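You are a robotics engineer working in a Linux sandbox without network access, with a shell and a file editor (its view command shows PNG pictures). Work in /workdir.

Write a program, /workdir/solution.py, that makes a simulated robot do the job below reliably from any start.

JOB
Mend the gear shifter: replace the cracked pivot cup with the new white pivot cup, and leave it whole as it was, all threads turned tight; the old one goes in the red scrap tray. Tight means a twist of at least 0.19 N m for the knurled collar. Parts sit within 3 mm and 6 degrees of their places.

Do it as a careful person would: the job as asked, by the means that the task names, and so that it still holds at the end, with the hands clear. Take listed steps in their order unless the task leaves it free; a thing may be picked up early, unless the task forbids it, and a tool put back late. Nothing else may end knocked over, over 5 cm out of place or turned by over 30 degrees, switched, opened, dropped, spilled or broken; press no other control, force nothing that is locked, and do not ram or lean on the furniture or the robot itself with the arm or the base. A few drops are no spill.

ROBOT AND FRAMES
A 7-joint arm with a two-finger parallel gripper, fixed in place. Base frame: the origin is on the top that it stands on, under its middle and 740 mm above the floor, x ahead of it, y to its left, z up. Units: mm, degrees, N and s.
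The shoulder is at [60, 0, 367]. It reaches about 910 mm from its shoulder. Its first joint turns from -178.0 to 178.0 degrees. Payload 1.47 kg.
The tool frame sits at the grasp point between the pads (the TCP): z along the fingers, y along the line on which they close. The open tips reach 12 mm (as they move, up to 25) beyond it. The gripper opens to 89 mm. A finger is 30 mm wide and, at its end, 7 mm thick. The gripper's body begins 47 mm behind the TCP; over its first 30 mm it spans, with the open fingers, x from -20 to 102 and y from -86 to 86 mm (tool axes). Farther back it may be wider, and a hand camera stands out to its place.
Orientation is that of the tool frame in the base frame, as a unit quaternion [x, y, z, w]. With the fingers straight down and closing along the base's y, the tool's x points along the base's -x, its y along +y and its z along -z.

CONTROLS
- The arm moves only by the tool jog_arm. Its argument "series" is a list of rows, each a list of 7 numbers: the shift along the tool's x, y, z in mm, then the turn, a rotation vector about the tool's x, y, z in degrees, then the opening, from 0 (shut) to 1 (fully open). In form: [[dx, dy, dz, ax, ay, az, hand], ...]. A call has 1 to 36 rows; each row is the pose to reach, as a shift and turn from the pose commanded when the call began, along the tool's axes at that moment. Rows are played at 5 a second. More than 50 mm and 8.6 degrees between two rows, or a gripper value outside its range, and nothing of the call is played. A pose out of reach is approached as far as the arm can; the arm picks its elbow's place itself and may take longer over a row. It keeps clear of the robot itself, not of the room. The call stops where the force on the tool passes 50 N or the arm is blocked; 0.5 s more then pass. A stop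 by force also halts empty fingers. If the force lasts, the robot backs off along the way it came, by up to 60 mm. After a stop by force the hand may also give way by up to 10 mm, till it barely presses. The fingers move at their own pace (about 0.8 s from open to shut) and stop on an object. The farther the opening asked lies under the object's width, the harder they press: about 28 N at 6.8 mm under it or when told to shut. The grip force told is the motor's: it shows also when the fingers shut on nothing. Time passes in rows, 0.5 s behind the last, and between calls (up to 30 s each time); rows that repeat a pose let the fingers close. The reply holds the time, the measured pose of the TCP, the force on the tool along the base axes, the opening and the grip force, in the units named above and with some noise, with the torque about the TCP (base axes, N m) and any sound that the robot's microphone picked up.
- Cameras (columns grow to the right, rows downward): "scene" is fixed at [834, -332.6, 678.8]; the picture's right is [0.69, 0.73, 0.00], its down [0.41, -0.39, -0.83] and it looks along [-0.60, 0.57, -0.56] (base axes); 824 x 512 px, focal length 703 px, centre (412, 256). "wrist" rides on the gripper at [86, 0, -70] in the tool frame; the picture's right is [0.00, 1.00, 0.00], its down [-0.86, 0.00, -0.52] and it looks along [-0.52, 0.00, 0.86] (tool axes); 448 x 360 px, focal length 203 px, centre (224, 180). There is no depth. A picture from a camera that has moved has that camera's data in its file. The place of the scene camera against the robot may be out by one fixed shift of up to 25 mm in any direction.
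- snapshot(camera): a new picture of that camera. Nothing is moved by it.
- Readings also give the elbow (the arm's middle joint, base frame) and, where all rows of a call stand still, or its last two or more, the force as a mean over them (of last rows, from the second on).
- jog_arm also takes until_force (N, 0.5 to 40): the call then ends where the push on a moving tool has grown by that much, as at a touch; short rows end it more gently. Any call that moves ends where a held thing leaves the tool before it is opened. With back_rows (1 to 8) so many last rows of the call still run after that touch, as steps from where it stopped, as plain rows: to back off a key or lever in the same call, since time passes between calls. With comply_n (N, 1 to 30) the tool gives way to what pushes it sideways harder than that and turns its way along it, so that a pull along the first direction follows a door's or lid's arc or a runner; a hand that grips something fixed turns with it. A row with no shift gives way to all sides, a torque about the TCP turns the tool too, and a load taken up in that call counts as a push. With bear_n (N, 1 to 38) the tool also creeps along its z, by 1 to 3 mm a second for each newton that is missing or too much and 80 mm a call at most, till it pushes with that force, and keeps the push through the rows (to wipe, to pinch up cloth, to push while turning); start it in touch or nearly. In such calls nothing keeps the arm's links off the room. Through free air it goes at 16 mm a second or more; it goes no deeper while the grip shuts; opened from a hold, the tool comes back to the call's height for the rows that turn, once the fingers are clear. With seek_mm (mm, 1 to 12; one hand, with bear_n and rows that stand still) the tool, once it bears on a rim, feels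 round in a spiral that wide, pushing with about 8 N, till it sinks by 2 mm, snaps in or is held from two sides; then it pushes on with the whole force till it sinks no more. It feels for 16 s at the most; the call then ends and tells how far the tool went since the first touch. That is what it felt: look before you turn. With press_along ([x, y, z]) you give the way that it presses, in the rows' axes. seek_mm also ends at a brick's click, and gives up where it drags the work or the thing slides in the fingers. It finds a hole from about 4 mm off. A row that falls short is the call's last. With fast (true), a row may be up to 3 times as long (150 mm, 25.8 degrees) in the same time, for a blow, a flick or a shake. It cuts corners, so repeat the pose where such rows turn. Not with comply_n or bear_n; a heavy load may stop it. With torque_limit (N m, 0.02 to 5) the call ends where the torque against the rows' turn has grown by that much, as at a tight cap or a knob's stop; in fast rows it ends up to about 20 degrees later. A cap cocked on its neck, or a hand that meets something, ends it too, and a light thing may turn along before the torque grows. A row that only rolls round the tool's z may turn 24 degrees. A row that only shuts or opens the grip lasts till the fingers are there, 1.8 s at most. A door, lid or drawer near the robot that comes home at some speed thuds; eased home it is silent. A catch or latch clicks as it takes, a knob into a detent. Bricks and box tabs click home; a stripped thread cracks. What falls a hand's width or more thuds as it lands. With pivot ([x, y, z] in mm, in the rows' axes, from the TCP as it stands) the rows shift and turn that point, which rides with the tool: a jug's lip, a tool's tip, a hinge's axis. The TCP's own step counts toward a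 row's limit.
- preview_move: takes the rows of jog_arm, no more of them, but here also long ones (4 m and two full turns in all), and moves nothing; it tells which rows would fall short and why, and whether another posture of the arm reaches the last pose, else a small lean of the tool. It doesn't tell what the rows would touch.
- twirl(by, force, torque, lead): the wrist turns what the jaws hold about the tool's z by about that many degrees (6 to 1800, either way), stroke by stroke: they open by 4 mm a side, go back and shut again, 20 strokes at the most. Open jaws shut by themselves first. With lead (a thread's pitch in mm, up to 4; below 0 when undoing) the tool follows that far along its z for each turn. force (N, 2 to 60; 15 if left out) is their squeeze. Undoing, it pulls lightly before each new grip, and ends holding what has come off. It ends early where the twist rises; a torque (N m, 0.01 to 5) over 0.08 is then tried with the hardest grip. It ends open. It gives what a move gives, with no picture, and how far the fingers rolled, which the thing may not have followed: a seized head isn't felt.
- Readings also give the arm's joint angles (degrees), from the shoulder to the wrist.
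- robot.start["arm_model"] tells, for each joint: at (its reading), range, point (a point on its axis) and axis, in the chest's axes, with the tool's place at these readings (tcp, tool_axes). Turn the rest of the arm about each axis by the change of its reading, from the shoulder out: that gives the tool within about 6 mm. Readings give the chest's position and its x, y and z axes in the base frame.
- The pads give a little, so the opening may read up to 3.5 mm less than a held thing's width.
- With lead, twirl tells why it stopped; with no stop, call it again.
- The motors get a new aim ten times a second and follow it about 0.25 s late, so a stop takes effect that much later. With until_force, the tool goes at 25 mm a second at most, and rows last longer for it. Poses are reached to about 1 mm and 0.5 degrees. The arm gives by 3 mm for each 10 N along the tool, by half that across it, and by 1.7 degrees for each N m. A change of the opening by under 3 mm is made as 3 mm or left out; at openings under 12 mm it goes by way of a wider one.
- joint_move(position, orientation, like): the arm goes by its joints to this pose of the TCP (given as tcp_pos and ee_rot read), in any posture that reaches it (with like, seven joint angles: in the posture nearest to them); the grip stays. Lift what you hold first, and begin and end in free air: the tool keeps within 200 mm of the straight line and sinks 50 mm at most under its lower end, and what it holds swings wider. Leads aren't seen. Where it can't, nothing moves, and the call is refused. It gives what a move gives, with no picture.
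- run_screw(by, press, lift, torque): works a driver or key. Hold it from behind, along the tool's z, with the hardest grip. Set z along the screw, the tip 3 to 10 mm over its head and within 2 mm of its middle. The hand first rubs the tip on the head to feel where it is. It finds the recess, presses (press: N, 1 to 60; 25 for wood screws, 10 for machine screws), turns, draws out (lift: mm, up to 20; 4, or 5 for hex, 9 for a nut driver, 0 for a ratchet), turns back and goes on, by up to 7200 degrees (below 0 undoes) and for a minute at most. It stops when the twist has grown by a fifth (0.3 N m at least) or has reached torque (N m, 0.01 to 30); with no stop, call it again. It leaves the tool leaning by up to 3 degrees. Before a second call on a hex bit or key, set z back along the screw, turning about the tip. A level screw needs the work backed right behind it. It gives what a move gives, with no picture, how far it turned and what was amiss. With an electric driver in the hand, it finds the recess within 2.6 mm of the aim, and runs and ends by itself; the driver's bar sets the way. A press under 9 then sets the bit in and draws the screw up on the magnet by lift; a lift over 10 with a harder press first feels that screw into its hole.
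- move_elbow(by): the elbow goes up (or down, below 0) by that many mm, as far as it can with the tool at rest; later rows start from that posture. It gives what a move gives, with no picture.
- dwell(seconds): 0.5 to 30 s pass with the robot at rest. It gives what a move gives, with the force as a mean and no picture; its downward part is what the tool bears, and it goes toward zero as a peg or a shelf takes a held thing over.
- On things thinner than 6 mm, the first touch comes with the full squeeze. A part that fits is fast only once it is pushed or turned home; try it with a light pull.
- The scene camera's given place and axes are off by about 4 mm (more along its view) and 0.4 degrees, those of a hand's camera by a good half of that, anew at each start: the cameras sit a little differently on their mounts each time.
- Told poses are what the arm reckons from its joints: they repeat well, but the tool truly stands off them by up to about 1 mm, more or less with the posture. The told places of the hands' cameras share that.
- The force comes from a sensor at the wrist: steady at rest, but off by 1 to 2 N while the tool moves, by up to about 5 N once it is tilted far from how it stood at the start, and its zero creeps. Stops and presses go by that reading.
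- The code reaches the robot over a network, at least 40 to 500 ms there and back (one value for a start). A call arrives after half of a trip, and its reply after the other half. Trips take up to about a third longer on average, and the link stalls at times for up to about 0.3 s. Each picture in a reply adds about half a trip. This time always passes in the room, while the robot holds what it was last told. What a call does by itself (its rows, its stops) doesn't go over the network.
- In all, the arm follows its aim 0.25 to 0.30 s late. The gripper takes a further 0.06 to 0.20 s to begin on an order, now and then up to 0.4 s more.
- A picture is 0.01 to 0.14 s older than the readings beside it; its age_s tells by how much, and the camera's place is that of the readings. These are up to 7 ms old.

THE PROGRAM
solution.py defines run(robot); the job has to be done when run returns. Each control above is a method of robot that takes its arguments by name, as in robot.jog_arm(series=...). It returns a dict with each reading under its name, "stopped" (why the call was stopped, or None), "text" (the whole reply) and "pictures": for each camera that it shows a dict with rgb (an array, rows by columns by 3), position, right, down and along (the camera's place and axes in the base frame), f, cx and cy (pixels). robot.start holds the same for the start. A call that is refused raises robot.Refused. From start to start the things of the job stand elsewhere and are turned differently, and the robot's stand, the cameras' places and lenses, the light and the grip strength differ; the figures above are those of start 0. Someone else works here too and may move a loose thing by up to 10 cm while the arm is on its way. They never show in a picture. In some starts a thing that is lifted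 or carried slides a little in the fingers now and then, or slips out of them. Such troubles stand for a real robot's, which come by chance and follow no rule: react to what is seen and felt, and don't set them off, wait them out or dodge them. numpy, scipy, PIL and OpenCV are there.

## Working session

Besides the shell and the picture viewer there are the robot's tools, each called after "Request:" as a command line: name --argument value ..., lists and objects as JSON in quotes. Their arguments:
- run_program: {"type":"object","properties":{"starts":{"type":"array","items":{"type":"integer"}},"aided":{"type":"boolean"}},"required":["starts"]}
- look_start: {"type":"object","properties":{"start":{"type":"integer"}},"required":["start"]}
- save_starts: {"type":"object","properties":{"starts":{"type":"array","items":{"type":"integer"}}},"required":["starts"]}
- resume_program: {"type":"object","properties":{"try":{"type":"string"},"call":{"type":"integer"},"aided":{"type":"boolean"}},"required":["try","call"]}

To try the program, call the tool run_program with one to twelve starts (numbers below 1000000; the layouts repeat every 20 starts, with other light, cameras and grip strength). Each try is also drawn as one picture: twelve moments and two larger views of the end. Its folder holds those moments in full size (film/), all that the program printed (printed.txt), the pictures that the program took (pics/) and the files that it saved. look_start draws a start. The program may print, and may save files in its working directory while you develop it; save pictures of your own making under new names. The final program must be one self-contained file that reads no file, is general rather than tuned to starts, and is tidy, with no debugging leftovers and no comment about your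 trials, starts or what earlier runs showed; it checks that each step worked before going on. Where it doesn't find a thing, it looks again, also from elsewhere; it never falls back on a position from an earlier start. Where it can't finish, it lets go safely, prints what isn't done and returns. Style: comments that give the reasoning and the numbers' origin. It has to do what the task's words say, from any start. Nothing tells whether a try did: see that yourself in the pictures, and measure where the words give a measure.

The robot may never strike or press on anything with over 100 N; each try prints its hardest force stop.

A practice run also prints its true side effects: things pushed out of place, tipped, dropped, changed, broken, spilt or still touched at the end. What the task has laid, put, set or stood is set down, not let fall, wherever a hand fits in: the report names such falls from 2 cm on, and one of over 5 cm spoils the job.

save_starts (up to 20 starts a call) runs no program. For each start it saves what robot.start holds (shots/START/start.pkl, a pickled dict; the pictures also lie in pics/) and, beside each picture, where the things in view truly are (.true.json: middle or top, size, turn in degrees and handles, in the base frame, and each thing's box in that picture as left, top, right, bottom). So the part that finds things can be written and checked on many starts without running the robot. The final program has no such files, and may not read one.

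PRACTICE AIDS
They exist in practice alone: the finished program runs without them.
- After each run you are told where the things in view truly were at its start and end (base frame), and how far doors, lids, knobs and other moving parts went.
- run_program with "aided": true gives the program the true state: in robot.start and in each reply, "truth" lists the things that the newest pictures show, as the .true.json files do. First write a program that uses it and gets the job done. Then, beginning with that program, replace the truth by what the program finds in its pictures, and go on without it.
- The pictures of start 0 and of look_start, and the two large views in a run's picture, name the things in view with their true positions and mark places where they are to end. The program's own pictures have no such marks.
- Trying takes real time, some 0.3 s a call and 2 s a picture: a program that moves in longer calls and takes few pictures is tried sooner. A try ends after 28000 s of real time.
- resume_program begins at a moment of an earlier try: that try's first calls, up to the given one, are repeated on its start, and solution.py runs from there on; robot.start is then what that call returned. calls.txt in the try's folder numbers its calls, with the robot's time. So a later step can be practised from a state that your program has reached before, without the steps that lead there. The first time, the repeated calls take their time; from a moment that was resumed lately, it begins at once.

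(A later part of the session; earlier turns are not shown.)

Request:
run_program --starts '[21,22,23,25,26,29,31,32,33,34]' --aided true

```text
start 21: the program ran to its end; ended at 429 s after 278 calls; force stops 0; side effects: none; picture: runs/009_start21/film.png
truly, at the start (base frame, mm): white pivot cup middle [471.0, 189.0, 15.0], turned 19.0 degrees; shift lever middle [330.0, 90.0, 102.0], turned 0.0 degrees; rubber dust boot middle [330.0, 90.0, 121.0], turned 0.0 degrees; knurled collar middle [330.0, 90.0, 94.0], turned 0.0 degrees; scrap top [10.0, 360.0, 4.0], turned 0.0 degrees; leaflet middle [458.0, 348.0, 133.0], turned 5.0 degrees; lever holder middle [600.0, 110.0, 20.0], turned 0.0 degrees
truly, at the end (base frame, mm): shift lever middle [330.0, 90.0, 102.0], turned 4.0 degrees; rubber dust boot middle [330.0, 90.0, 121.0], turned 1.0 degrees; knurled collar middle [330.0, 90.0, 94.0], turned 97.0 degrees; cracked pivot cup middle [11.0, 360.0, 19.0], turned 79.0 degrees; scrap top [10.0, 360.0, 4.0], turned 0.0 degrees; leaflet middle [458.0, 348.0, 133.0], turned 5.0 degrees; lever holder middle [600.0, 109.0, 20.0], turned 0.0 degrees
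7 joint  t 403.4 [509.9, 0.2, 214.7] yaw -180.0 lean -0.2 0.0 F [-0.3, 0.4, -0.3] Tz -0.03 w 83.3 0.0 q [1, 5, -1, 130, 0, 44, 0]
#258 jog_a  t 404.9 [510.5, 0.4, 116.9] yaw -180.0 lean -0.1 0.0 F [-0.4, 0.4, 0.0] Tz -0.02 w 83.3 0.0 q [1, 19, -1, 133, 0, 28, 0]
#259 snap 73 wrist
#260 jog_a  t 406.2 [510.1, 0.3, 76.7] yaw -180.0 lean -0.1 0.0 F [-0.3, 0.5, -0.1] Tz -0.03 w 83.3 0.1 q [1, 25, -1, 132, 0, 23, 0]
#261 snap 74 wrist
#262 jog_a {'until_force': 4} t 409.3 [510.0, 0.1, 26.1] yaw -180.0 lean -0.1 0.0 F [-0.3, 0.5, -0.2] Tz -0.03 w 83.3 0.0 q [1, 34, 0, 130, 0, 16, 0]
#263 snap 75 wrist
#264 jog_a  t 411.2 [510.0, -0.0, 26.3] yaw -180.0 lean -0.1 0.0 F [-0.57, 0.46, 0.48] Tz -0.02 w 52.8 4.3 q [1, 34, 0, 130, 0, 16, 0]
#265 snap 76 wrist
      T rubber dust boot [510.0, -1.0, 21.0] -18.0 0 [0.0, 42.0]
#266 jog_a  t 412.7 [509.7, -0.1, 99.6] yaw -179.9 lean -0.2 -0.0 F [-0.4, 0.3, -0.2] Tz -0.03 w 52.8 4.0 q [1, 21, -1, 133, 0, 26, 0]
#267 snap 77 wrist
      T rubber dust boot [510.0, -1.0, 94.0] -18.0 0 [73.0, 116.0]
#268 jog_a  t 414.4 [510.0, 0.1, 214.6] yaw -180.0 lean -0.2 0.0 F [-0.6, 0.4, -0.5] Tz -0.03 w 52.8 4.3 q [1, 5, -1, 130, 0, 44, 0]
#269 jog_a  t 416.6 [330.1, 89.5, 214.6] yaw -161.5 lean 0.0 -0.2 F [-0.3, 0.2, -0.2] Tz -0.02 w 52.8 3.7 q [12, -27, 7, 162, 4, 45, -4]
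ik [ 18. -27.   0. 163.   0.  45.   0.]
#270 joint  t 417.7 [329.8, 89.6, 214.8] yaw -161.5 lean 0.1 -0.3 F [-0.2, 0.4, -0.4] Tz -0.03 w 52.8 4.2 q [18, -27, 1, 162, 0, 45, 0]
#271 snap 78 wrist
      T rubber dust boot [330.0, 90.0, 210.0] 0.0 0 [188.0, 231.0]
#272 jog_a {'until_force': 6} t 424.2 [330.2, 90.2, 137.0] yaw -161.5 lean 0.1 -0.1 F [-0.2, 0.5, -0.4] Tz -0.02 w 52.8 4.0 q [18, -10, 1, 166, 1, 24, 0] stopped in row 28: the force on the tool changed by as much as was asked; the commanded pose now lies on the row's line, as far along as the tool got
#273 snap 79 wrist
      T rubber dust boot [330.0, 89.0, 133.0] 1.0 2 [111.0, 156.0]
#274 jog_a  t 426.3 [330.1, 90.1, 137.0] yaw -161.5 lean 0.1 -0.1 F [-0.13, 0.3, -0.26] Tz -0.02 w 79.7 0.1 q [18, -10, 1, 166, 0, 24, 0]
#275 jog_a  t 427.2 [329.9, 89.7, 165.6] yaw -161.5 lean -0.0 0.1 F [0.1, 0.3, -0.1] Tz -0.03 w 79.7 0.1 q [18, -18, 1, 166, 1, 32, -1]
#276 snap 80 wrist
      T rubber dust boot [330.0, 90.0, 121.0] 1.0 0 [100.0, 142.0]
#277 jog_a  t 429.0 [330.2, 90.2, 300.5] yaw -161.5 lean -0.0 0.1 F [-0.1, 0.4, 0.0] Tz -0.03 w 79.7 0.1 q [17, -36, 1, 154, 1, 63, -1]
#278 snap 81 wrist
DONE
cpu 7 snaps 82

start 22: the program ran to its end; ended at 386 s after 277 calls; force stops 0; side effects: none; picture: runs/009_start22/film.png
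truly, at the start (base frame, mm): white pivot cup middle [541.0, 140.0, 15.0], turned 7.0 degrees; shift lever middle [380.0, 40.0, 102.0], turned 0.0 degrees; rubber dust boot middle [380.0, 40.0, 121.0], turned 0.0 degrees; knurled collar middle [380.0, 40.0, 94.0], turned 0.0 degrees; scrap top [60.0, 310.0, 4.0], turned 0.0 degrees; leaflet middle [420.0, 420.0, 133.0], turned -2.0 degrees
truly, at the end (base frame, mm): shift lever middle [381.0, 40.0, 102.0], turned -1.0 degrees; rubber dust boot middle [380.0, 40.0, 121.0], turned 0.0 degrees; knurled collar middle [380.0, 40.0, 94.0], turned 96.0 degrees; cracked pivot cup middle [60.0, 311.0, 19.0], turned 83.0 degrees; scrap top [60.0, 310.0, 4.0], turned 0.0 degrees; lever holder middle [650.0, 60.0, 20.0], turned 0.0 degrees; leaflet middle [420.0, 420.0, 133.0], turned -2.0 degrees
56 joint  t 363.1 [379.9, 220.3, 214.9] yaw -145.3 lean -0.3 -0.2 F [0.2, -0.1, 0.3] Tz 0.01 w 83.2 0.1 q [35, -5, 0, 143, 0, 42, 0]
#257 jog_a  t 364.5 [379.4, 219.8, 116.9] yaw -145.3 lean -0.1 -0.1 F [0.5, 0.0, 0.0] Tz 0.01 w 83.2 0.1 q [34, 10, 0, 146, 0, 24, 0]
#258 snap 73 wrist
#259 jog_a  t 365.5 [379.4, 219.9, 76.7] yaw -145.3 lean -0.1 -0.1 F [-0.2, 0.2, 0.4] Tz 0.01 w 83.2 0.1 q [34, 18, 0, 146, -1, 17, 1]
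#260 snap 74 wrist
#261 jog_a {'until_force': 4} t 368.4 [379.8, 220.1, 25.8] yaw -145.2 lean -0.1 -0.0 F [0.1, 0.2, -0.1] Tz 0.02 w 83.2 0.0 q [34, 28, 0, 143, -1, 8, 1]
#262 snap 75 wrist
#263 jog_a  t 369.8 [379.9, 220.1, 26.0] yaw -145.2 lean -0.2 -0.1 F [0.01, 0.07, 0.71] Tz 0.02 w 53.3 3.7 q [34, 28, 0, 143, -1, 8, 1]
#264 snap 76 wrist
#265 jog_a  t 371.2 [379.6, 219.8, 99.9] yaw -145.3 lean -0.1 -0.0 F [-0.2, -0.2, -0.1] Tz 0.01 w 53.3 3.7 q [34, 13, 1, 146, -1, 21, 1]
#266 snap 77 wrist
      T rubber dust boot [380.0, 220.0, 95.0] 27.0 0 [74.0, 116.0]
#267 jog_a  t 372.7 [379.3, 219.3, 214.6] yaw -145.2 lean -0.1 0.1 F [0.3, -0.2, -0.4] Tz 0.0 w 53.3 4.4 q [33, -6, 2, 143, 0, 42, 0]
#268 jog_a  t 374.7 [379.5, 40.0, 214.4] yaw -172.9 lean 0.0 -0.2 F [-0.1, 0.2, 0.1] Tz 0.01 w 53.3 3.8 q [20, -19, -13, 156, -6, 43, 5]
ik [  7. -18.   0. 156.   0.  43.   0.]
#269 joint  t 375.7 [379.7, 40.1, 214.7] yaw -172.9 lean -0.1 -0.2 F [-0.1, 0.1, -0.1] Tz 0.0 w 53.3 3.6 q [7, -18, 0, 156, 0, 43, 0]
#270 snap 78 wrist
      T rubber dust boot [380.0, 40.0, 210.0] 0.0 0 [189.0, 231.0]
#271 jog_a {'until_force': 6} t 382.1 [380.2, 40.2, 137.3] yaw -172.9 lean -0.1 -0.2 F [-0.3, -0.1, 0.1] Tz 0.0 w 56.0 12.8 q [7, -4, 0, 159, 0, 25, 0] stopped in row 28: the force on the tool changed by as much as was asked; the commanded pose now lies on the row's line, as far along as the tool got
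#272 snap 79 wrist
      T shift lever [381.0, 40.0, 102.0] -1.0 1 [37.0, 166.0]
      T rubber dust boot [381.0, 40.0, 134.0] 0.0 3 [111.0, 156.0]
#273 jog_a  t 383.5 [380.2, 40.2, 137.3] yaw -172.9 lean -0.1 -0.2 F [-0.15, -0.09, 0.04] Tz 0.0 w 79.6 0.0 q [7, -4, 0, 159, 0, 25, 0]
#274 jog_a  t 384.3 [379.9, 40.1, 164.9] yaw -172.9 lean -0.1 0.3 F [-0.2, 0.5, -0.1] Tz -0.01 w 79.6 0.0 q [7, -10, 0, 159, 0, 31, 0]
#275 snap 80 wrist
      T rubber dust boot [380.0, 40.0, 121.0] 0.0 0 [100.0, 142.0]
#276 jog_a  t 386.0 [379.3, 39.9, 300.5] yaw -172.9 lean -0.1 0.3 F [0.0, -0.1, 0.1] Tz -0.01 w 79.6 0.1 q [7, -28, 0, 148, 0, 60, 0]
#277 snap 81 wrist
DONE
cpu 7 snaps 82

start 23: the program ran to its end; ended at 448 s after 279 calls; force stops 0; side effects: none; picture: runs/009_start23/film.png
truly, at the start (base frame, mm): white pivot cup middle [670.0, -259.0, 15.0], turned 41.0 degrees; shift lever middle [262.0, -134.0, 102.0], turned -45.0 degrees; rubber dust boot middle [262.0, -134.0, 121.0], turned -45.0 degrees; knurled collar middle [262.0, -134.0, 94.0], turned -45.0 degrees; lever holder middle [467.0, -311.0, 20.0], turned -45.0 degrees
truly, at the end (base frame, mm): shift lever middle [262.0, -134.0, 102.0], turned -44.0 degrees; rubber dust boot middle [262.0, -134.0, 121.0], turned -36.0 degrees; knurled collar middle [262.0, -134.0, 94.0], turned 99.0 degrees; cracked pivot cup middle [226.0, 283.0, 19.0], turned 47.0 degrees; scrap top [226.0, 283.0, 4.0], turned -45.0 degrees; leaflet middle [510.0, 3.0, 133.0], turned -49.0 degrees; lever holder middle [467.0, -311.0, 20.0], turned -45.0 degrees
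 214.7] yaw 129.6 lean 0.0 0.1 F [0.6, 0.1, -0.1] Tz 0.0 w 83.3 0.0 q [-33, 0, -17, 138, 0, 43, 0]
#259 jog_a  t 422.1 [324.4, -321.8, 116.7] yaw 129.6 lean 0.1 -0.0 F [0.2, 0.2, 0.0] Tz 0.01 w 83.3 0.1 q [-34, 15, -15, 140, 9, 26, -7]
#260 snap 73 wrist
#261 jog_a  t 423.5 [324.7, -322.0, 76.8] yaw 129.6 lean 0.0 0.1 F [0.7, 0.2, 0.2] Tz 0.0 w 83.3 0.1 q [-37, 22, -12, 139, 13, 20, -10]
#262 snap 74 wrist
#263 jog_a {'until_force': 4} t 426.7 [325.6, -322.0, 26.0] yaw 129.6 lean 0.0 0.1 F [0.3, 0.0, -0.1] Tz 0.01 w 83.3 0.1 q [-41, 31, -7, 137, 18, 12, -13]
#264 snap 75 wrist
#265 jog_a  t 428.7 [325.2, -321.9, 26.1] yaw 129.6 lean 0.0 0.1 F [0.27, 0.08, 0.26] Tz 0.02 w 52.7 4.8 q [-41, 31, -7, 137, 18, 12, -13]
#266 snap 76 wrist
#267 jog_a  t 430.5 [324.8, -321.7, 100.2] yaw 129.6 lean 0.0 0.1 F [0.4, 0.0, -0.3] Tz 0.0 w 52.7 4.1 q [-35, 18, -14, 140, 11, 23, -8]
#268 snap 77 wrist
      T rubber dust boot [325.0, -322.0, 95.0] -52.0 0 [74.0, 116.0]
#269 jog_a  t 432.5 [324.7, -322.1, 215.0] yaw 129.6 lean 0.1 0.2 F [0.3, 0.1, -0.5] Tz 0.0 w 52.7 4.6 q [-32, 0, -19, 138, 0, 43, 0]
#270 jog_a  t 434.8 [262.0, -133.7, 214.8] yaw 146.5 lean -0.2 0.3 F [0.3, 0.0, -0.2] Tz 0.01 w 52.7 4.2 q [-26, -40, -9, 170, -8, 49, 6]
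ik [-34. -39.  -0. 170.  -0.  49.  -0.]
#271 joint  t 435.9 [262.1, -134.2, 214.9] yaw 146.5 lean -0.1 0.1 F [0.3, -0.1, -0.4] Tz 0.0 w 52.7 4.5 q [-34, -39, 0, 170, 0, 49, 0]
#272 snap 78 wrist
      T rubber dust boot [262.0, -134.0, 210.0] -35.0 0 [189.0, 231.0]
#273 jog_a {'until_force': 6} t 442.5 [262.6, -134.4, 136.7] yaw 146.5 lean -0.1 0.1 F [0.5, 0.2, -0.2] Tz 0.0 w 52.7 4.8 q [-34, -20, 0, 175, 0, 25, 0] stopped in row 28: the force on the tool changed by as much as was asked; the commanded pose now lies on the row's line, as far along as the tool got
#274 snap 79 wrist
      T shift lever [262.0, -134.0, 102.0] -44.0 1 [37.0, 166.0]
      T rubber dust boot [262.0, -134.0, 133.0] -36.0 2 [111.0, 156.0]
#275 jog_a  t 444.4 [262.7, -134.4, 136.8] yaw 146.5 lean -0.1 0.1 F [0.42, 0.15, -0.05] Tz 0.0 w 79.6 0.2 q [-34, -20, 0, 175, 0, 25, 0]
#276 jog_a  t 445.3 [261.8, -133.7, 165.3] yaw 146.5 lean -0.2 0.3 F [0.5, 0.0, 0.0] Tz -0.01 w 79.6 0.0 q [-34, -28, 0, 174, 0, 34, 0]
#277 snap 80 wrist
      T rubber dust boot [262.0, -134.0, 121.0] -36.0 0 [100.0, 142.0]
#278 jog_a  t 447.3 [261.7, -134.0, 300.8] yaw 146.5 lean -0.1 0.4 F [0.4, 0.1, 0.0] Tz 0.0 w 79.6 0.1 q [-33, -48, 0, 160, 0, 68, 0]
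#279 snap 81 wrist
DONE
cpu 7 snaps 82

start 25: the program ran to its end; ended at 274 s after 191 calls; force stops 0; side effects: none; picture: runs/009_start25/film.png
truly, at the start (base frame, mm): white pivot cup middle [330.0, 108.0, 15.0], turned 102.0 degrees; shift lever middle [470.0, 210.0, 102.0], turned 180.0 degrees; rubber dust boot middle [470.0, 210.0, 121.0], turned 180.0 degrees; knurled collar middle [470.0, 210.0, 94.0], turned 180.0 degrees; scrap top [790.0, -60.0, 4.0], turned 180.0 degrees; leaflet middle [457.0, -132.0, 133.0], turned -168.0 degrees
truly, at the end (base frame, mm): white pivot cup middle [470.0, 210.0, 81.0], turned 108.0 degrees; shift lever middle [200.0, 190.0, 68.0], turned 167.0 degrees; blue seat ring middle [200.0, 189.0, 67.0], turned 167.0 degrees; rubber dust boot middle [441.0, 60.0, 21.0], turned 27.0 degrees; knurled collar middle [682.0, 180.0, 18.0], turned 136.0 degrees; cracked pivot cup middle [744.0, -32.0, 19.0], turned 169.0 degrees; scrap top [789.0, -57.0, 4.0], turned 179.0 degrees; lever holder middle [200.0, 190.0, 20.0], turned 180.0 degrees
 asked; the commanded pose now lies on the row's line, as far along as the tool got
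#169 snap 52 wrist
      T white pivot cup [470.0, 210.0, 81.0] 108.0 0 [66.0, 95.0]
#170 jog_a  t 253.2 [470.2, 210.2, 110.1] yaw -152.6 lean 0.0 -0.1 F [-0.05, -0.04, 0.52] Tz 0.01 w 49.9 0.0 q [27, 21, 0, 130, 0, 28, 0]
#171 jog_a  t 254.2 [470.2, 210.0, 160.1] yaw -152.6 lean 0.0 -0.1 F [0.0, -0.1, 0.1] Tz 0.0 w 49.9 0.1 q [27, 14, 0, 130, 0, 36, 0]
#172 snap 53 wrist
#173 jog_a  t 255.6 [470.3, 210.2, 159.9] yaw -152.6 lean 0.0 -0.1 F [-0.05, -0.03, 0.17] Tz 0.0 w 37.9 0.2 q [27, 14, 0, 130, 0, 36, 0]
choose [199. 190. 109.] (33.0, np.float64(37.42393123038693), 30, 0)
#174 jog_a  t 256.9 [469.6, 210.0, 208.0] yaw -152.7 lean 0.0 0.0 F [-0.2, 0.2, 0.2] Tz 0.0 w 37.9 0.0 q [27, 8, 1, 129, 0, 44, 0]
#175 jog_a  t 259.7 [198.6, 189.6, 207.9] yaw -155.9 lean -0.1 0.1 F [-0.1, -0.1, 0.3] Tz -0.01 w 37.9 0.0 q [43, -41, 14, 172, 11, 49, 21]
ik [ 54. -40.  -0. 172.  -0.  48.  30.]
#176 joint  t 260.7 [198.9, 189.9, 208.1] yaw -155.9 lean -0.1 -0.0 F [0.0, 0.1, 0.1] Tz 0.0 w 37.9 0.0 q [52, -40, 2, 172, 1, 48, 29]
#177 snap 54 wrist
#178 jog_a  t 261.9 [199.0, 189.4, 167.7] yaw -155.9 lean -0.2 -0.0 F [-0.1, 0.0, 0.2] Tz 0.01 w 37.9 0.0 q [52, -31, 2, 175, 2, 36, 29]
#179 snap 55 wrist
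#180 jog_a {'until_force': 4} t 265.0 [199.4, 190.0, 109.4] yaw -155.9 lean -0.1 -0.0 F [0.0, -0.2, 0.3] Tz 0.01 w 37.9 0.1 q [52, -12, 3, 176, 2, 16, 29]
#181 snap 56 wrist
#182 jog_a  t 266.8 [199.3, 189.9, 109.4] yaw -156.5 lean -0.1 -0.0 F [0.06, -0.1, 0.4] Tz 0.01 w 12.0 27.9 q [52, -12, 3, 176, 2, 16, 29]
#183 snap 57 wrist
#184 jog_a  t 269.0 [198.9, 189.6, 170.6] yaw -156.5 lean -0.0 0.1 F [0.1, -0.1, 0.2] Tz 0.0 w 0.0 22.7 q [52, -32, 3, 175, 2, 37, 29] stopped in row 8: the held thing left the tool; the commanded pose is now the measured one
#185 dwell {'seconds': 0.5} t 270.1 [198.9, 189.6, 170.6] yaw -156.5 lean -0.1 -0.0 F [-0.03, 0.01, 0.11] Tz 0.0 w 0.0 21.7 q [52, -32, 3, 175, 2, 37, 29]
SLIPPED
#186 snap 58 wrist
      T shift lever [200.0, 190.0, 68.0] 167.0 0 [4.0, 133.0]
      T blue seat ring [200.0, 189.0, 67.0] 167.0 5 [59.0, 75.0]
#187 snap 59 scene
#188 jog_a  t 272.4 [198.9, 189.6, 170.5] yaw -156.5 lean -0.1 -0.0 F [-0.05, 0.02, 0.13] Tz 0.0 w 88.8 0.1 q [52, -32, 3, 175, 2, 37, 29]
#189 jog_a  t 274.0 [198.2, 189.3, 299.7] yaw -156.5 lean -0.1 0.1 F [-0.1, -0.1, 0.0] Tz 0.0 w 88.8 0.0 q [51, -50, 3, 161, 2, 69, 28]
#190 snap 60 wrist
#191 snap 61 scene
cpu 5 snaps 62

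start 26: the program ran to its end; ended at 459 s after 282 calls; force stops 0; side effects: none; picture: runs/009_start26/film.png
truly, at the start (base frame, mm): white pivot cup middle [137.0, -495.0, 15.0], turned 123.0 degrees; shift lever middle [-10.0, -380.0, 102.0], turned -90.0 degrees; rubber dust boot middle [-10.0, -380.0, 121.0], turned -90.0 degrees; knurled collar middle [-10.0, -380.0, 94.0], turned -90.0 degrees; scrap top [260.0, -60.0, 4.0], turned -90.0 degrees
truly, at the end (base frame, mm): shift lever middle [-9.0, -380.0, 102.0], turned -89.0 degrees; rubber dust boot middle [-10.0, -380.0, 121.0], turned -93.0 degrees; knurled collar middle [-10.0, -380.0, 94.0], turned 4.0 degrees; cracked pivot cup middle [272.0, -82.0, 19.0], turned -11.0 degrees; scrap top [260.0, -60.0, 4.0], turned -90.0 degrees; lever holder middle [12.0, -649.0, 20.0], turned -90.0 degrees; leaflet middle [312.0, -489.0, 133.0], turned -89.0 degrees
[-103, 38, -3, 100, 3, 42, -16]
#263 snap 74 wrist
#264 jog_a  t 434.5 [-99.5, -560.2, 77.4] yaw 89.0 lean 0.1 -0.2 F [0.6, 0.3, -0.1] Tz -0.01 w 83.2 0.0 q [-103, 42, -3, 100, 3, 38, -17]
#265 snap 75 wrist
#266 jog_a {'until_force': 4} t 437.8 [-99.3, -560.1, 25.9] yaw 89.0 lean 0.1 -0.2 F [0.7, 0.4, -0.1] Tz -0.02 w 83.2 0.0 q [-104, 49, -2, 98, 2, 33, -16]
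#267 snap 76 wrist
#268 jog_a  t 439.6 [-99.2, -560.3, 26.7] yaw 88.9 lean -0.1 -0.1 F [0.77, 0.49, 0.7] Tz -0.03 w 53.3 4.6 q [-104, 49, -2, 98, 2, 33, -16]
#269 snap 77 wrist
      T rubber dust boot [-98.0, -560.0, 21.0] -81.0 0 [0.0, 42.0]
#270 jog_a  t 441.4 [-98.4, -559.7, 100.0] yaw 88.9 lean 0.1 -0.1 F [0.5, 0.4, -0.4] Tz -0.01 w 52.9 4.0 q [-104, 40, -2, 100, 3, 40, -16]
#271 snap 78 wrist
      T rubber dust boot [-97.0, -560.0, 94.0] -81.0 0 [73.0, 115.0]
#272 jog_a  t 443.5 [-98.8, -559.8, 214.5] yaw 88.9 lean 0.1 -0.2 F [1.0, 0.4, -0.7] Tz -0.01 w 52.9 4.3 q [-104, 28, -2, 98, 1, 54, -16]
#273 jog_a  t 445.6 [-10.0, -379.4, 214.3] yaw 79.8 lean 0.2 -0.0 F [0.8, 0.3, -0.5] Tz -0.01 w 52.9 4.5 q [-97, -6, -4, 144, 0, 42, 0]
ik [-100.   -6.    0.  144.   -0.   42.    0.]
#274 joint  t 446.7 [-10.1, -380.3, 214.7] yaw 79.8 lean 0.1 -0.2 F [0.6, 0.4, -0.5] Tz -0.01 w 52.9 4.1 q [-97, -6, -4, 143, 0, 42, 0]
#275 snap 79 wrist
      T rubber dust boot [-9.0, -380.0, 209.0] -90.0 0 [188.0, 230.0]
#276 jog_a {'until_force': 6} t 453.5 [-9.8, -380.5, 136.6] yaw 79.9 lean 0.0 0.0 F [-0.5, 0.2, -0.4] Tz -0.01 w 52.5 5.4 q [-102, 6, 2, 146, 0, 27, 0] stopped in row 29: the force on the tool changed by as much as was asked; the commanded pose now lies on the row's line, as far along as the tool got
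#277 snap 80 wrist
      T white pivot cup [-9.0, -380.0, 81.0] 103.0 0 [66.0, 95.0]
      T shift lever [-9.0, -380.0, 102.0] -89.0 1 [37.0, 166.0]
      T rubber dust boot [-8.0, -380.0, 135.0] -91.0 2 [113.0, 157.0]
#278 jog_a  t 455.3 [-9.9, -380.5, 136.5] yaw 79.9 lean 0.0 0.0 F [0.3, 0.19, -0.35] Tz -0.01 w 79.9 0.1 q [-102, 6, 2, 146, 0, 27, 0]
#279 jog_a  t 456.4 [-9.9, -379.8, 165.0] yaw 79.9 lean 0.0 0.0 F [0.5, 0.2, -0.2] Tz -0.01 w 79.9 0.1 q [-102, 2, 2, 146, 0, 33, 0]
#280 snap 81 wrist
      T white pivot cup [-10.0, -380.0, 81.0] 103.0 0 [66.0, 95.0]
      T rubber dust boot [-10.0, -380.0, 121.0] -93.0 0 [100.0, 142.0]
#281 jog_a  t 458.5 [-9.7, -379.3, 299.4] yaw 79.9 lean 0.0 0.0 F [0.6, 0.5, -0.5] Tz -0.02 w 79.9 0.1 q [-100, -14, 0, 137, 0, 58, 0]
#282 snap 82 wrist
DONE
cpu 8 snaps 83

start 29: the program ran to its end; ended at 424 s after 278 calls; force stops 0; side effects: none; picture: runs/009_start29/film.png
truly, at the start (base frame, mm): white pivot cup middle [606.0, 166.0, 15.0], turned 135.0 degrees; shift lever middle [330.0, 40.0, 102.0], turned 0.0 degrees; rubber dust boot middle [330.0, 40.0, 121.0], turned 0.0 degrees; knurled collar middle [330.0, 40.0, 94.0], turned 0.0 degrees; scrap top [10.0, 310.0, 4.0], turned 0.0 degrees; lever holder middle [600.0, 60.0, 20.0], turned 0.0 degrees; leaflet middle [338.0, 416.0, 133.0], turned 0.0 degrees
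truly, at the end (base frame, mm): shift lever middle [330.0, 40.0, 102.0], turned -1.0 degrees; rubber dust boot middle [331.0, 40.0, 121.0], turned 1.0 degrees; knurled collar middle [330.0, 40.0, 94.0], turned 95.0 degrees; cracked pivot cup middle [10.0, 311.0, 19.0], turned 91.0 degrees; scrap top [10.0, 310.0, 4.0], turned 0.0 degrees; lever holder middle [600.0, 60.0, 20.0], turned 0.0 degrees; leaflet middle [338.0, 416.0, 133.0], turned 0.0 degrees
.3 F [-0.5, -0.5, 0.0] Tz 0.0 w 83.2 0.0 q [40, -13, -1, 151, 0, 42, 0]
#258 jog_a  t 399.6 [329.9, 219.4, 117.1] yaw -141.0 lean -0.1 -0.0 F [-0.5, -0.4, 0.3] Tz 0.0 w 83.2 0.0 q [39, 4, 0, 154, 0, 21, 0]
#259 snap 73 wrist
#260 jog_a  t 400.9 [330.0, 219.8, 76.7] yaw -141.0 lean -0.1 0.1 F [-0.2, 0.0, 0.0] Tz 0.0 w 83.2 0.0 q [39, 14, 0, 154, 0, 13, 0]
#261 snap 74 wrist
#262 jog_a {'until_force': 4} t 404.1 [329.6, 220.0, 26.1] yaw -141.0 lean -0.1 0.1 F [-0.1, -0.2, -0.1] Tz 0.0 w 83.2 0.1 q [39, 25, 0, 151, -1, 4, 1]
#263 snap 75 wrist
#264 jog_a  t 405.8 [329.5, 219.9, 26.4] yaw -141.0 lean -0.1 0.1 F [0.09, -0.23, 0.31] Tz -0.01 w 53.2 4.3 q [39, 25, 0, 151, -1, 4, 1]
#265 snap 76 wrist
#266 jog_a  t 407.5 [329.5, 219.2, 100.2] yaw -140.8 lean -0.1 0.2 F [-0.2, -0.3, -0.5] Tz -0.01 w 53.2 4.3 q [38, 8, 1, 154, -1, 18, 0]
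#267 snap 77 wrist
      T rubber dust boot [330.0, 219.0, 95.0] 31.0 0 [74.0, 116.0]
#268 jog_a  t 409.4 [329.8, 220.1, 215.8] yaw -140.8 lean -0.1 0.2 F [0.2, 0.4, -0.5] Tz 0.0 w 53.2 4.4 q [38, -13, 2, 151, 0, 42, 0]
#269 jog_a  t 411.5 [329.4, 39.5, 214.2] yaw -171.7 lean 0.2 -0.1 F [-0.2, -0.2, -1.2] Tz 0.0 w 53.2 4.1 q [19, -31, -12, 165, -8, 46, 6]
ik [  8. -30.   0. 165.  -0.  45.   0.]
#270 joint  t 412.6 [329.5, 39.8, 215.3] yaw -171.6 lean 0.1 -0.2 F [-0.1, -0.4, -0.6] Tz 0.0 w 53.2 3.9 q [9, -30, 0, 164, 0, 46, 0]
#271 snap 78 wrist
      T rubber dust boot [330.0, 40.0, 210.0] 0.0 0 [189.0, 231.0]
#272 jog_a {'until_force': 6} t 419.2 [329.8, 40.0, 136.5] yaw -171.6 lean -0.1 0.1 F [-0.7, -0.2, -0.9] Tz 0.0 w 56.3 12.2 q [9, -13, 0, 169, 0, 24, 0] stopped in row 28: the force on the tool changed by as much as was asked; the commanded pose now lies on the row's line, as far along as the tool got
#273 snap 79 wrist
      T shift lever [331.0, 40.0, 102.0] -1.0 1 [37.0, 166.0]
      T rubber dust boot [331.0, 40.0, 133.0] 0.0 3 [111.0, 155.0]
#274 jog_a  t 420.9 [330.6, 40.3, 137.4] yaw -171.6 lean 0.0 0.0 F [-0.24, -0.17, -0.42] Tz 0.0 w 80.1 0.2 q [9, -13, 0, 169, 0, 24, 0]
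#275 jog_a  t 421.8 [329.3, 40.2, 165.3] yaw -171.6 lean -0.0 0.1 F [-0.5, 0.0, -0.7] Tz 0.0 w 80.1 0.0 q [9, -20, 0, 168, 0, 32, 0]
#276 snap 80 wrist
      T shift lever [330.0, 40.0, 102.0] -1.0 0 [37.0, 166.0]
      T rubber dust boot [331.0, 40.0, 121.0] 1.0 0 [100.0, 142.0]
#277 jog_a  t 423.8 [330.0, 39.6, 301.3] yaw -171.6 lean -0.0 0.2 F [0.1, -0.2, -0.4] Tz -0.01 w 80.1 0.2 q [8, -40, 0, 155, 0, 64, 0]
#278 snap 81 wrist
DONE
cpu 7 snaps 82

start 31: the program ran to its end; ended at 447 s after 283 calls; force stops 0; side effects: none; picture: runs/009_start31/film.png
truly, at the start (base frame, mm): white pivot cup middle [386.0, -110.0, 15.0], turned 7.0 degrees; shift lever middle [262.0, -134.0, 102.0], turned -45.0 degrees; rubber dust boot middle [262.0, -134.0, 121.0], turned -45.0 degrees; knurled collar middle [262.0, -134.0, 94.0], turned -45.0 degrees; scrap top [226.0, 283.0, 4.0], turned -45.0 degrees; lever holder middle [467.0, -311.0, 20.0], turned -45.0 degrees
truly, at the end (base frame, mm): shift lever middle [262.0, -134.0, 102.0], turned -45.0 degrees; rubber dust boot middle [262.0, -134.0, 121.0], turned -46.0 degrees; knurled collar middle [262.0, -134.0, 94.0], turned 156.0 degrees; cracked pivot cup middle [225.0, 282.0, 19.0], turned 49.0 degrees; scrap top [226.0, 283.0, 4.0], turned -45.0 degrees; leaflet middle [554.0, -14.0, 133.0], turned -54.0 degrees; lever holder middle [467.0, -311.0, 20.0], turned -45.0 degrees
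 Tz -0.02 w 83.2 0.1 q [-33, 0, -17, 137, 0, 43, 0]
#263 jog_a  t 422.0 [325.6, -324.1, 117.0] yaw 129.4 lean -0.1 0.0 F [-0.5, 0.0, -0.4] Tz -0.02 w 83.2 0.0 q [-34, 15, -15, 140, 8, 26, -6]
#264 snap 74 wrist
#265 jog_a  t 423.4 [326.4, -324.1, 77.1] yaw 129.4 lean -0.1 0.0 F [-0.5, 0.3, -0.5] Tz -0.02 w 83.2 0.0 q [-36, 22, -12, 139, 13, 20, -9]
#266 snap 75 wrist
#267 jog_a {'until_force': 4} t 426.6 [325.7, -323.9, 26.1] yaw 129.4 lean -0.1 0.0 F [-0.7, 0.0, -0.2] Tz -0.01 w 83.2 0.2 q [-40, 31, -7, 137, 17, 13, -13]
#268 snap 76 wrist
#269 jog_a  t 428.4 [325.6, -323.9, 26.6] yaw 129.4 lean -0.2 0.1 F [-0.73, -0.1, 0.78] Tz 0.0 w 53.1 4.5 q [-40, 31, -7, 137, 17, 13, -13]
#270 snap 77 wrist
#271 jog_a  t 430.1 [325.9, -323.6, 100.1] yaw 129.4 lean -0.1 0.0 F [-0.6, 0.0, -0.4] Tz -0.02 w 53.1 4.1 q [-35, 18, -14, 140, 11, 24, -8]
#272 snap 78 wrist
      T rubber dust boot [326.0, -324.0, 94.0] -62.0 0 [73.0, 115.0]
#273 jog_a  t 431.9 [325.5, -323.6, 214.7] yaw 129.4 lean -0.2 0.1 F [-0.6, 0.0, -0.8] Tz -0.02 w 53.1 4.3 q [-32, 0, -19, 137, 0, 43, 0]
#274 jog_a  t 434.4 [261.9, -133.7, 214.8] yaw 146.4 lean -0.0 -0.1 F [-0.4, 0.0, -0.5] Tz -0.02 w 53.1 3.6 q [-26, -39, -9, 170, -8, 49, 6]
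ik [-34. -39.  -0. 170.   0.  49.   0.]
#275 joint  t 435.5 [261.9, -133.9, 214.8] yaw 146.3 lean -0.0 -0.1 F [-0.5, 0.0, -0.6] Tz -0.03 w 53.1 3.9 q [-33, -39, 0, 170, 0, 49, 0]
#276 snap 79 wrist
      T rubber dust boot [262.0, -134.0, 209.0] -45.0 0 [188.0, 230.0]
#277 jog_a {'until_force': 6} t 442.1 [262.4, -133.7, 136.9] yaw 146.3 lean -0.1 -0.2 F [-0.7, -0.7, -0.2] Tz -0.02 w 53.1 4.6 q [-33, -20, -1, 174, -1, 25, 1] stopped in row 29: the force on the tool changed by as much as was asked; the commanded pose now lies on the row's line, as far along as the tool got
#278 snap 80 wrist
      T shift lever [262.0, -134.0, 102.0] -45.0 1 [37.0, 166.0]
      T rubber dust boot [263.0, -133.0, 134.0] -46.0 2 [112.0, 157.0]
#279 jog_a  t 443.9 [262.4, -133.7, 136.9] yaw 146.3 lean 0.1 -0.1 F [-0.58, -0.36, -0.35] Tz -0.02 w 80.0 0.1 q [-33, -20, -1, 174, -1, 25, 1]
#280 jog_a  t 444.8 [261.0, -133.8, 165.3] yaw 146.3 lean 0.1 -0.0 F [-0.2, 0.0, 0.0] Tz -0.02 w 80.0 0.1 q [-33, -28, -1, 174, -1, 35, 1]
#281 snap 81 wrist
      T rubber dust boot [262.0, -134.0, 121.0] -46.0 0 [100.0, 142.0]
#282 jog_a  t 446.9 [261.8, -134.0, 299.5] yaw 146.3 lean 0.0 0.0 F [-0.5, -0.1, -0.1] Tz -0.03 w 79.6 0.1 q [-32, -47, -1, 160, -1, 68, 1]
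#283 snap 82 wrist
DONE
cpu 7 snaps 83

start 32: the program ran to its end; ended at 446 s after 286 calls; force stops 0; side effects: none; picture: runs/009_start32/film.png
truly, at the start (base frame, mm): white pivot cup middle [516.0, 22.0, 15.0], turned -66.0 degrees; shift lever middle [330.0, -10.0, 102.0], turned 0.0 degrees; rubber dust boot middle [330.0, -10.0, 121.0], turned 0.0 degrees; knurled collar middle [330.0, -10.0, 94.0], turned 0.0 degrees; leaflet middle [454.0, 305.0, 133.0], turned -10.0 degrees; lever holder middle [600.0, 10.0, 20.0], turned 0.0 degrees
truly, at the end (base frame, mm): shift lever middle [330.0, -10.0, 102.0], turned 4.0 degrees; rubber dust boot middle [330.0, -10.0, 121.0], turned 94.0 degrees; knurled collar middle [330.0, -10.0, 94.0], turned 97.0 degrees; cracked pivot cup middle [-12.0, 272.0, 19.0], turned 92.0 degrees; lever holder middle [600.0, 10.0, 20.0], turned 0.0 degrees; leaflet middle [454.0, 305.0, 133.0], turned -10.0 degrees
 -2, 44, -14]
ik [ 27. -22.   0. 159.   0.  43. -15.]
#265 joint  t 420.1 [330.2, 140.4, 214.5] yaw -137.7 lean 0.0 0.3 F [-0.2, -0.2, 0.3] Tz -0.01 w 83.2 0.1 q [27, -22, 0, 159, 0, 43, -15]
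#266 jog_a  t 421.6 [329.8, 139.6, 116.8] yaw -137.8 lean 0.1 0.1 F [-0.4, -0.2, 0.9] Tz 0.0 w 83.2 0.0 q [27, -2, 0, 163, 0, 19, -15]
#267 snap 75 wrist
#268 jog_a  t 423.0 [330.7, 140.1, 76.7] yaw -137.8 lean 0.0 0.3 F [-0.3, -0.1, 0.2] Tz 0.0 w 83.2 0.0 q [27, 9, 0, 162, 0, 9, -15]
#269 snap 76 wrist
#270 jog_a {'until_force': 4} t 426.2 [330.7, 140.0, 26.2] yaw -137.8 lean 0.0 0.3 F [-0.6, 0.1, 0.4] Tz -0.02 w 83.2 0.0 q [27, 22, 0, 159, 0, -2, -14]
#271 snap 77 wrist
#272 jog_a  t 428.2 [330.3, 139.7, 26.4] yaw -137.8 lean 0.0 0.3 F [-0.43, -0.29, 1.03] Tz -0.01 w 52.8 4.3 q [27, 22, 0, 159, 0, -2, -14]
#273 snap 78 wrist
#274 jog_a  t 430.0 [329.6, 140.0, 100.0] yaw -137.7 lean 0.0 0.3 F [-0.3, -0.2, 0.0] Tz -0.01 w 52.8 3.9 q [26, 2, 1, 163, 0, 15, -15]
#275 snap 79 wrist
      T rubber dust boot [330.0, 140.0, 94.0] 135.0 0 [73.0, 115.0]
#276 jog_a  t 431.8 [329.6, 140.0, 214.7] yaw -137.8 lean -0.0 0.4 F [-0.1, 0.0, 0.3] Tz 0.0 w 52.8 4.4 q [26, -23, 1, 160, 1, 43, -16]
#277 jog_a  t 433.7 [329.3, -10.0, 214.7] yaw 177.8 lean 0.1 0.1 F [-0.1, 0.2, -0.2] Tz -0.01 w 52.8 4.2 q [3, -31, -6, 165, -4, 46, 3]
ik [ -2. -31.   0. 165.   0.  46.   0.]
#278 joint  t 434.8 [330.2, -10.1, 215.5] yaw 177.9 lean 0.0 0.0 F [-0.1, -0.1, 0.1] Tz 0.0 w 52.8 4.2 q [-2, -31, 0, 165, 0, 46, 0]
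#279 snap 80 wrist
      T rubber dust boot [330.0, -10.0, 205.0] 94.0 1 [184.0, 227.0]
#280 jog_a {'until_force': 6} t 441.0 [330.6, -9.9, 142.3] yaw 177.9 lean 0.0 0.1 F [-0.1, 0.1, 0.0] Tz -0.02 w 56.4 15.1 q [-2, -15, 0, 169, 0, 26, 0] stopped in row 26: the force on the tool changed by as much as was asked; the commanded pose now lies on the row's line, as far along as the tool got
#281 snap 81 wrist
      T rubber dust boot [331.0, -10.0, 133.0] 94.0 2 [111.0, 154.0]
#282 jog_a  t 442.8 [330.3, -9.8, 142.1] yaw 177.9 lean 0.0 0.1 F [-0.2, 0.09, 0.09] Tz -0.02 w 80.0 0.1 q [-2, -15, 0, 169, 0, 26, 0]
#283 jog_a  t 443.7 [330.5, -9.9, 165.3] yaw 177.9 lean 0.0 0.3 F [-0.2, 0.0, 0.5] Tz -0.01 w 80.0 0.0 q [-2, -21, 0, 168, 0, 32, 0]
#284 snap 82 wrist
      T rubber dust boot [330.0, -10.0, 121.0] 94.0 0 [100.0, 142.0]
#285 jog_a  t 445.7 [329.6, -10.1, 299.4] yaw 177.9 lean 0.0 0.2 F [-0.1, 0.6, 0.0] Tz 0.0 w 80.0 0.0 q [-2, -40, 0, 156, 0, 64, 0]
#286 snap 83 wrist
DONE
cpu 7 snaps 84

start 33: the program ran to its end; ended at 474 s after 278 calls; force stops 0; side effects: none; picture: runs/009_start33/film.png
truly, at the start (base frame, mm): white pivot cup middle [543.0, 165.0, 15.0], turned 179.0 degrees; shift lever middle [380.0, 40.0, 102.0], turned 0.0 degrees; rubber dust boot middle [380.0, 40.0, 121.0], turned 0.0 degrees; knurled collar middle [380.0, 40.0, 94.0], turned 0.0 degrees; scrap top [60.0, 310.0, 4.0], turned 0.0 degrees; red scrap tray middle [60.0, 310.0, 15.0], turned 0.0 degrees; leaflet middle [505.0, 341.0, 133.0], turned -6.0 degrees
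truly, at the end (base frame, mm): shift lever middle [380.0, 40.0, 102.0], turned -1.0 degrees; rubber dust boot middle [380.0, 40.0, 121.0], turned 1.0 degrees; knurled collar middle [380.0, 40.0, 94.0], turned 95.0 degrees; cracked pivot cup middle [60.0, 310.0, 19.0], turned 81.0 degrees; scrap top [60.0, 310.0, 4.0], turned 0.0 degrees; leaflet middle [505.0, 341.0, 133.0], turned -6.0 degrees; lever holder middle [650.0, 60.0, 20.0], turned 0.0 degrees
0] Tz 0.0 w 83.1 0.0 q [-1, 14, -5, 118, 2, 47, -1]
ik [ -6.  14.   0. 119.   0.  47.  -0.]
#257 joint  t 443.2 [560.4, -49.4, 214.7] yaw 174.2 lean -0.2 0.0 F [0.1, 0.6, -0.1] Tz 0.01 w 83.1 0.1 q [-6, 14, 0, 119, 0, 47, 0]
#258 jog_a  t 444.9 [560.8, -49.9, 116.9] yaw 174.2 lean -0.2 0.0 F [0.3, 0.8, 0.0] Tz 0.0 w 83.1 0.0 q [-6, 26, 0, 121, 0, 33, 0]
#259 snap 73 wrist
#260 jog_a  t 446.5 [560.4, -50.0, 77.3] yaw 174.2 lean -0.2 0.0 F [0.0, 1.1, -0.1] Tz 0.01 w 83.1 0.1 q [-6, 31, 0, 120, 0, 28, 0]
#261 snap 74 wrist
#262 jog_a {'until_force': 4} t 450.1 [560.2, -50.0, 25.7] yaw 174.2 lean -0.2 0.0 F [0.0, 0.7, -0.4] Tz 0.01 w 83.1 0.0 q [-6, 39, 0, 119, 0, 22, 0]
#263 snap 75 wrist
#264 jog_a  t 452.5 [560.4, -49.8, 26.3] yaw 174.2 lean -0.1 0.0 F [0.15, 0.97, 0.01] Tz 0.01 w 53.0 4.6 q [-6, 39, 0, 119, 0, 22, 0]
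#265 snap 76 wrist
#266 jog_a  t 454.4 [559.2, -50.6, 99.7] yaw 174.2 lean -0.2 0.0 F [0.0, 0.6, -0.6] Tz 0.01 w 53.0 4.0 q [-6, 28, 0, 121, 0, 31, 0]
#267 snap 77 wrist
      T rubber dust boot [559.0, -51.0, 95.0] -13.0 0 [74.0, 116.0]
#268 jog_a  t 456.8 [559.7, -50.0, 214.9] yaw 174.2 lean -0.2 0.0 F [0.1, 0.5, -0.4] Tz 0.01 w 53.0 3.8 q [-5, 14, 0, 119, 0, 47, 0]
#269 jog_a  t 459.3 [379.5, 39.7, 214.6] yaw -172.8 lean -0.0 0.1 F [0.3, 0.8, -0.5] Tz 0.0 w 53.0 4.4 q [2, -18, 6, 156, 3, 42, -2]
ik [  7. -18.  -0. 156.   0.  43.  -0.]
#270 joint  t 460.5 [379.8, 39.5, 214.5] yaw -172.8 lean 0.0 0.0 F [0.2, 0.9, -0.3] Tz 0.01 w 53.0 3.9 q [6, -18, 2, 156, 1, 42, -1]
#271 snap 78 wrist
      T rubber dust boot [379.0, 39.0, 209.0] 0.0 0 [188.0, 230.0]
#272 jog_a {'until_force': 6} t 467.6 [379.8, 39.9, 136.7] yaw -172.8 lean 0.1 0.1 F [0.4, 0.9, -0.2] Tz 0.0 w 56.6 12.4 q [5, -4, 2, 159, 0, 24, 0] stopped in row 28: the force on the tool changed by as much as was asked; the commanded pose now lies on the row's line, as far along as the tool got
#273 snap 79 wrist
      T rubber dust boot [379.0, 40.0, 133.0] 0.0 1 [111.0, 154.0]
#274 jog_a  t 469.8 [379.7, 39.9, 136.5] yaw -172.8 lean 0.1 0.0 F [0.26, 0.78, 0.03] Tz 0.0 w 80.0 0.0 q [5, -4, 2, 159, 0, 24, 0]
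#275 jog_a  t 470.8 [379.9, 40.0, 165.4] yaw -172.8 lean 0.1 0.1 F [0.2, 0.7, -0.2] Tz 0.01 w 80.0 0.0 q [6, -10, 2, 158, 1, 31, -1]
#276 snap 80 wrist
      T rubber dust boot [380.0, 40.0, 121.0] 1.0 0 [100.0, 142.0]
#277 jog_a  t 473.2 [379.9, 39.7, 300.1] yaw -172.8 lean 0.1 0.1 F [0.1, 0.7, -0.4] Tz 0.01 w 80.0 0.0 q [6, -28, 1, 148, 1, 60, -1]
#278 snap 81 wrist
DONE
cpu 7 snaps 82

start 34: the program crashed; ended at 345 s after 179 calls; force stops 6, the hardest at 80 N; side effects: none; picture: runs/009_start34/film.png
truly, at the start (base frame, mm): white pivot cup middle [739.0, -33.0, 15.0], turned 51.0 degrees; shift lever middle [262.0, -134.0, 102.0], turned -45.0 degrees; rubber dust boot middle [262.0, -134.0, 121.0], turned -45.0 degrees; knurled collar middle [262.0, -134.0, 94.0], turned -45.0 degrees; scrap top [226.0, 283.0, 4.0], turned -45.0 degrees; leaflet middle [493.0, 88.0, 133.0], turned -42.0 degrees; lever holder middle [467.0, -311.0, 20.0], turned -45.0 degrees
truly, at the end (base frame, mm): white pivot cup middle [739.0, -33.0, 15.0], turned 51.0 degrees; shift lever middle [467.0, -311.0, 68.0], turned -49.0 degrees; blue seat ring middle [467.0, -311.0, 67.0], turned -49.0 degrees; rubber dust boot middle [326.0, -325.0, 21.0], turned -62.0 degrees; knurled collar middle [474.0, -176.0, 18.0], turned -87.0 degrees; cracked pivot cup middle [226.0, 283.0, 19.0], turned 48.0 degrees; scrap top [226.0, 283.0, 4.0], turned -45.0 degrees; leaflet middle [499.0, 90.0, 133.0], turned -43.0 degrees
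2, -33.1, 77.9] yaw -168.5 lean 0.3 3.0 F [0.7, -0.4, 0.6] Tz 0.01 w 0.0 0.1 q [0, 61, -5, 66, 7, 51, -18] the wrist leant on something, up to 58 N hardest press of base, trunk or arm so far: 56 N stops so far: 6, the hardest at 80 N stopped in row 2: the force on the tool changed by as much as was asked; the commanded pose now lies on the row's line, as far along as the tool got
#176 snap 53 wrist
      T leaflet [499.0, 90.0, 133.0] -43.0 0 [0.0, 265.0]
#177 jog_a  t 340.5 [747.2, -33.1, 76.4] yaw -168.4 lean 0.2 1.6 F [0.63, -0.36, 0.45] Tz 0.01 w 0.0 0.0 q [0, 62, -5, 64, 7, 53, -18] the wrist leant on something, up to 18 N hardest press of base, trunk or arm so far: 56 N stops so far: 6, the hardest at 80 N
choose [739. -33.  44.] (np.float64(-4.100219319425378), np.float64(-3.1002193194253778), -15, 0)
#178 jog_a  t 344.2 [747.6, -33.1, 357.8] yaw -168.2 lean 0.2 1.9 F [-2.6, -1.6, 1.0] Tz -0.01 w 0.0 0.1 q [-2, 58, -5, 25, 5, 96, -16] out of reach, approached as far as the arm can: row 10 (row 10: the arm is stretched; short by 4.0 mm and 0.0 degrees) hardest press of base, trunk or arm so far: 56 N stops so far: 6, the hardest at 80 N
#179 jog_arm REFUSED row 1 steps farther than a row can; nothing moved
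cpu 8 snaps 54
Traceback (most recent call last):
  File "solution.py", line 497, in run
    try: _run(L)
         ~~~~^^^
  File "solution.py", line 443, in run
    lean=pick('white pivot cup',44,30,29); arm.to_height(100); snap()
  File "solution.py", line 412, in pick
    travel(at_height(p,top+75)+off,R); snap()
    ~~~~~~^^^^^^^^^^^^^^^^^^^^^^^^^^^
  File "solution.py", line 351, in travel
    arm.follow(arm.arc(h,p,R))
    ~~~~~~~~~~^^^^^^^^^^^^^^^^
  File "solution.py", line 260, in follow
    stopped = self._play(poses[first:first + 36], **options)
  File "solution.py", line 242, in _play
    self._read(self.robot.jog_arm(series=rows, **options))
               ~~~~~~~~~~~~~~~~~~^^^^^^^^^^^^^^^^^^^^^^^^
  File "solution.py", line 478, in call
    try: r=f(**kw)
           ~^^^^^^
Refused: row 1 steps farther than a row can; nothing moved
```

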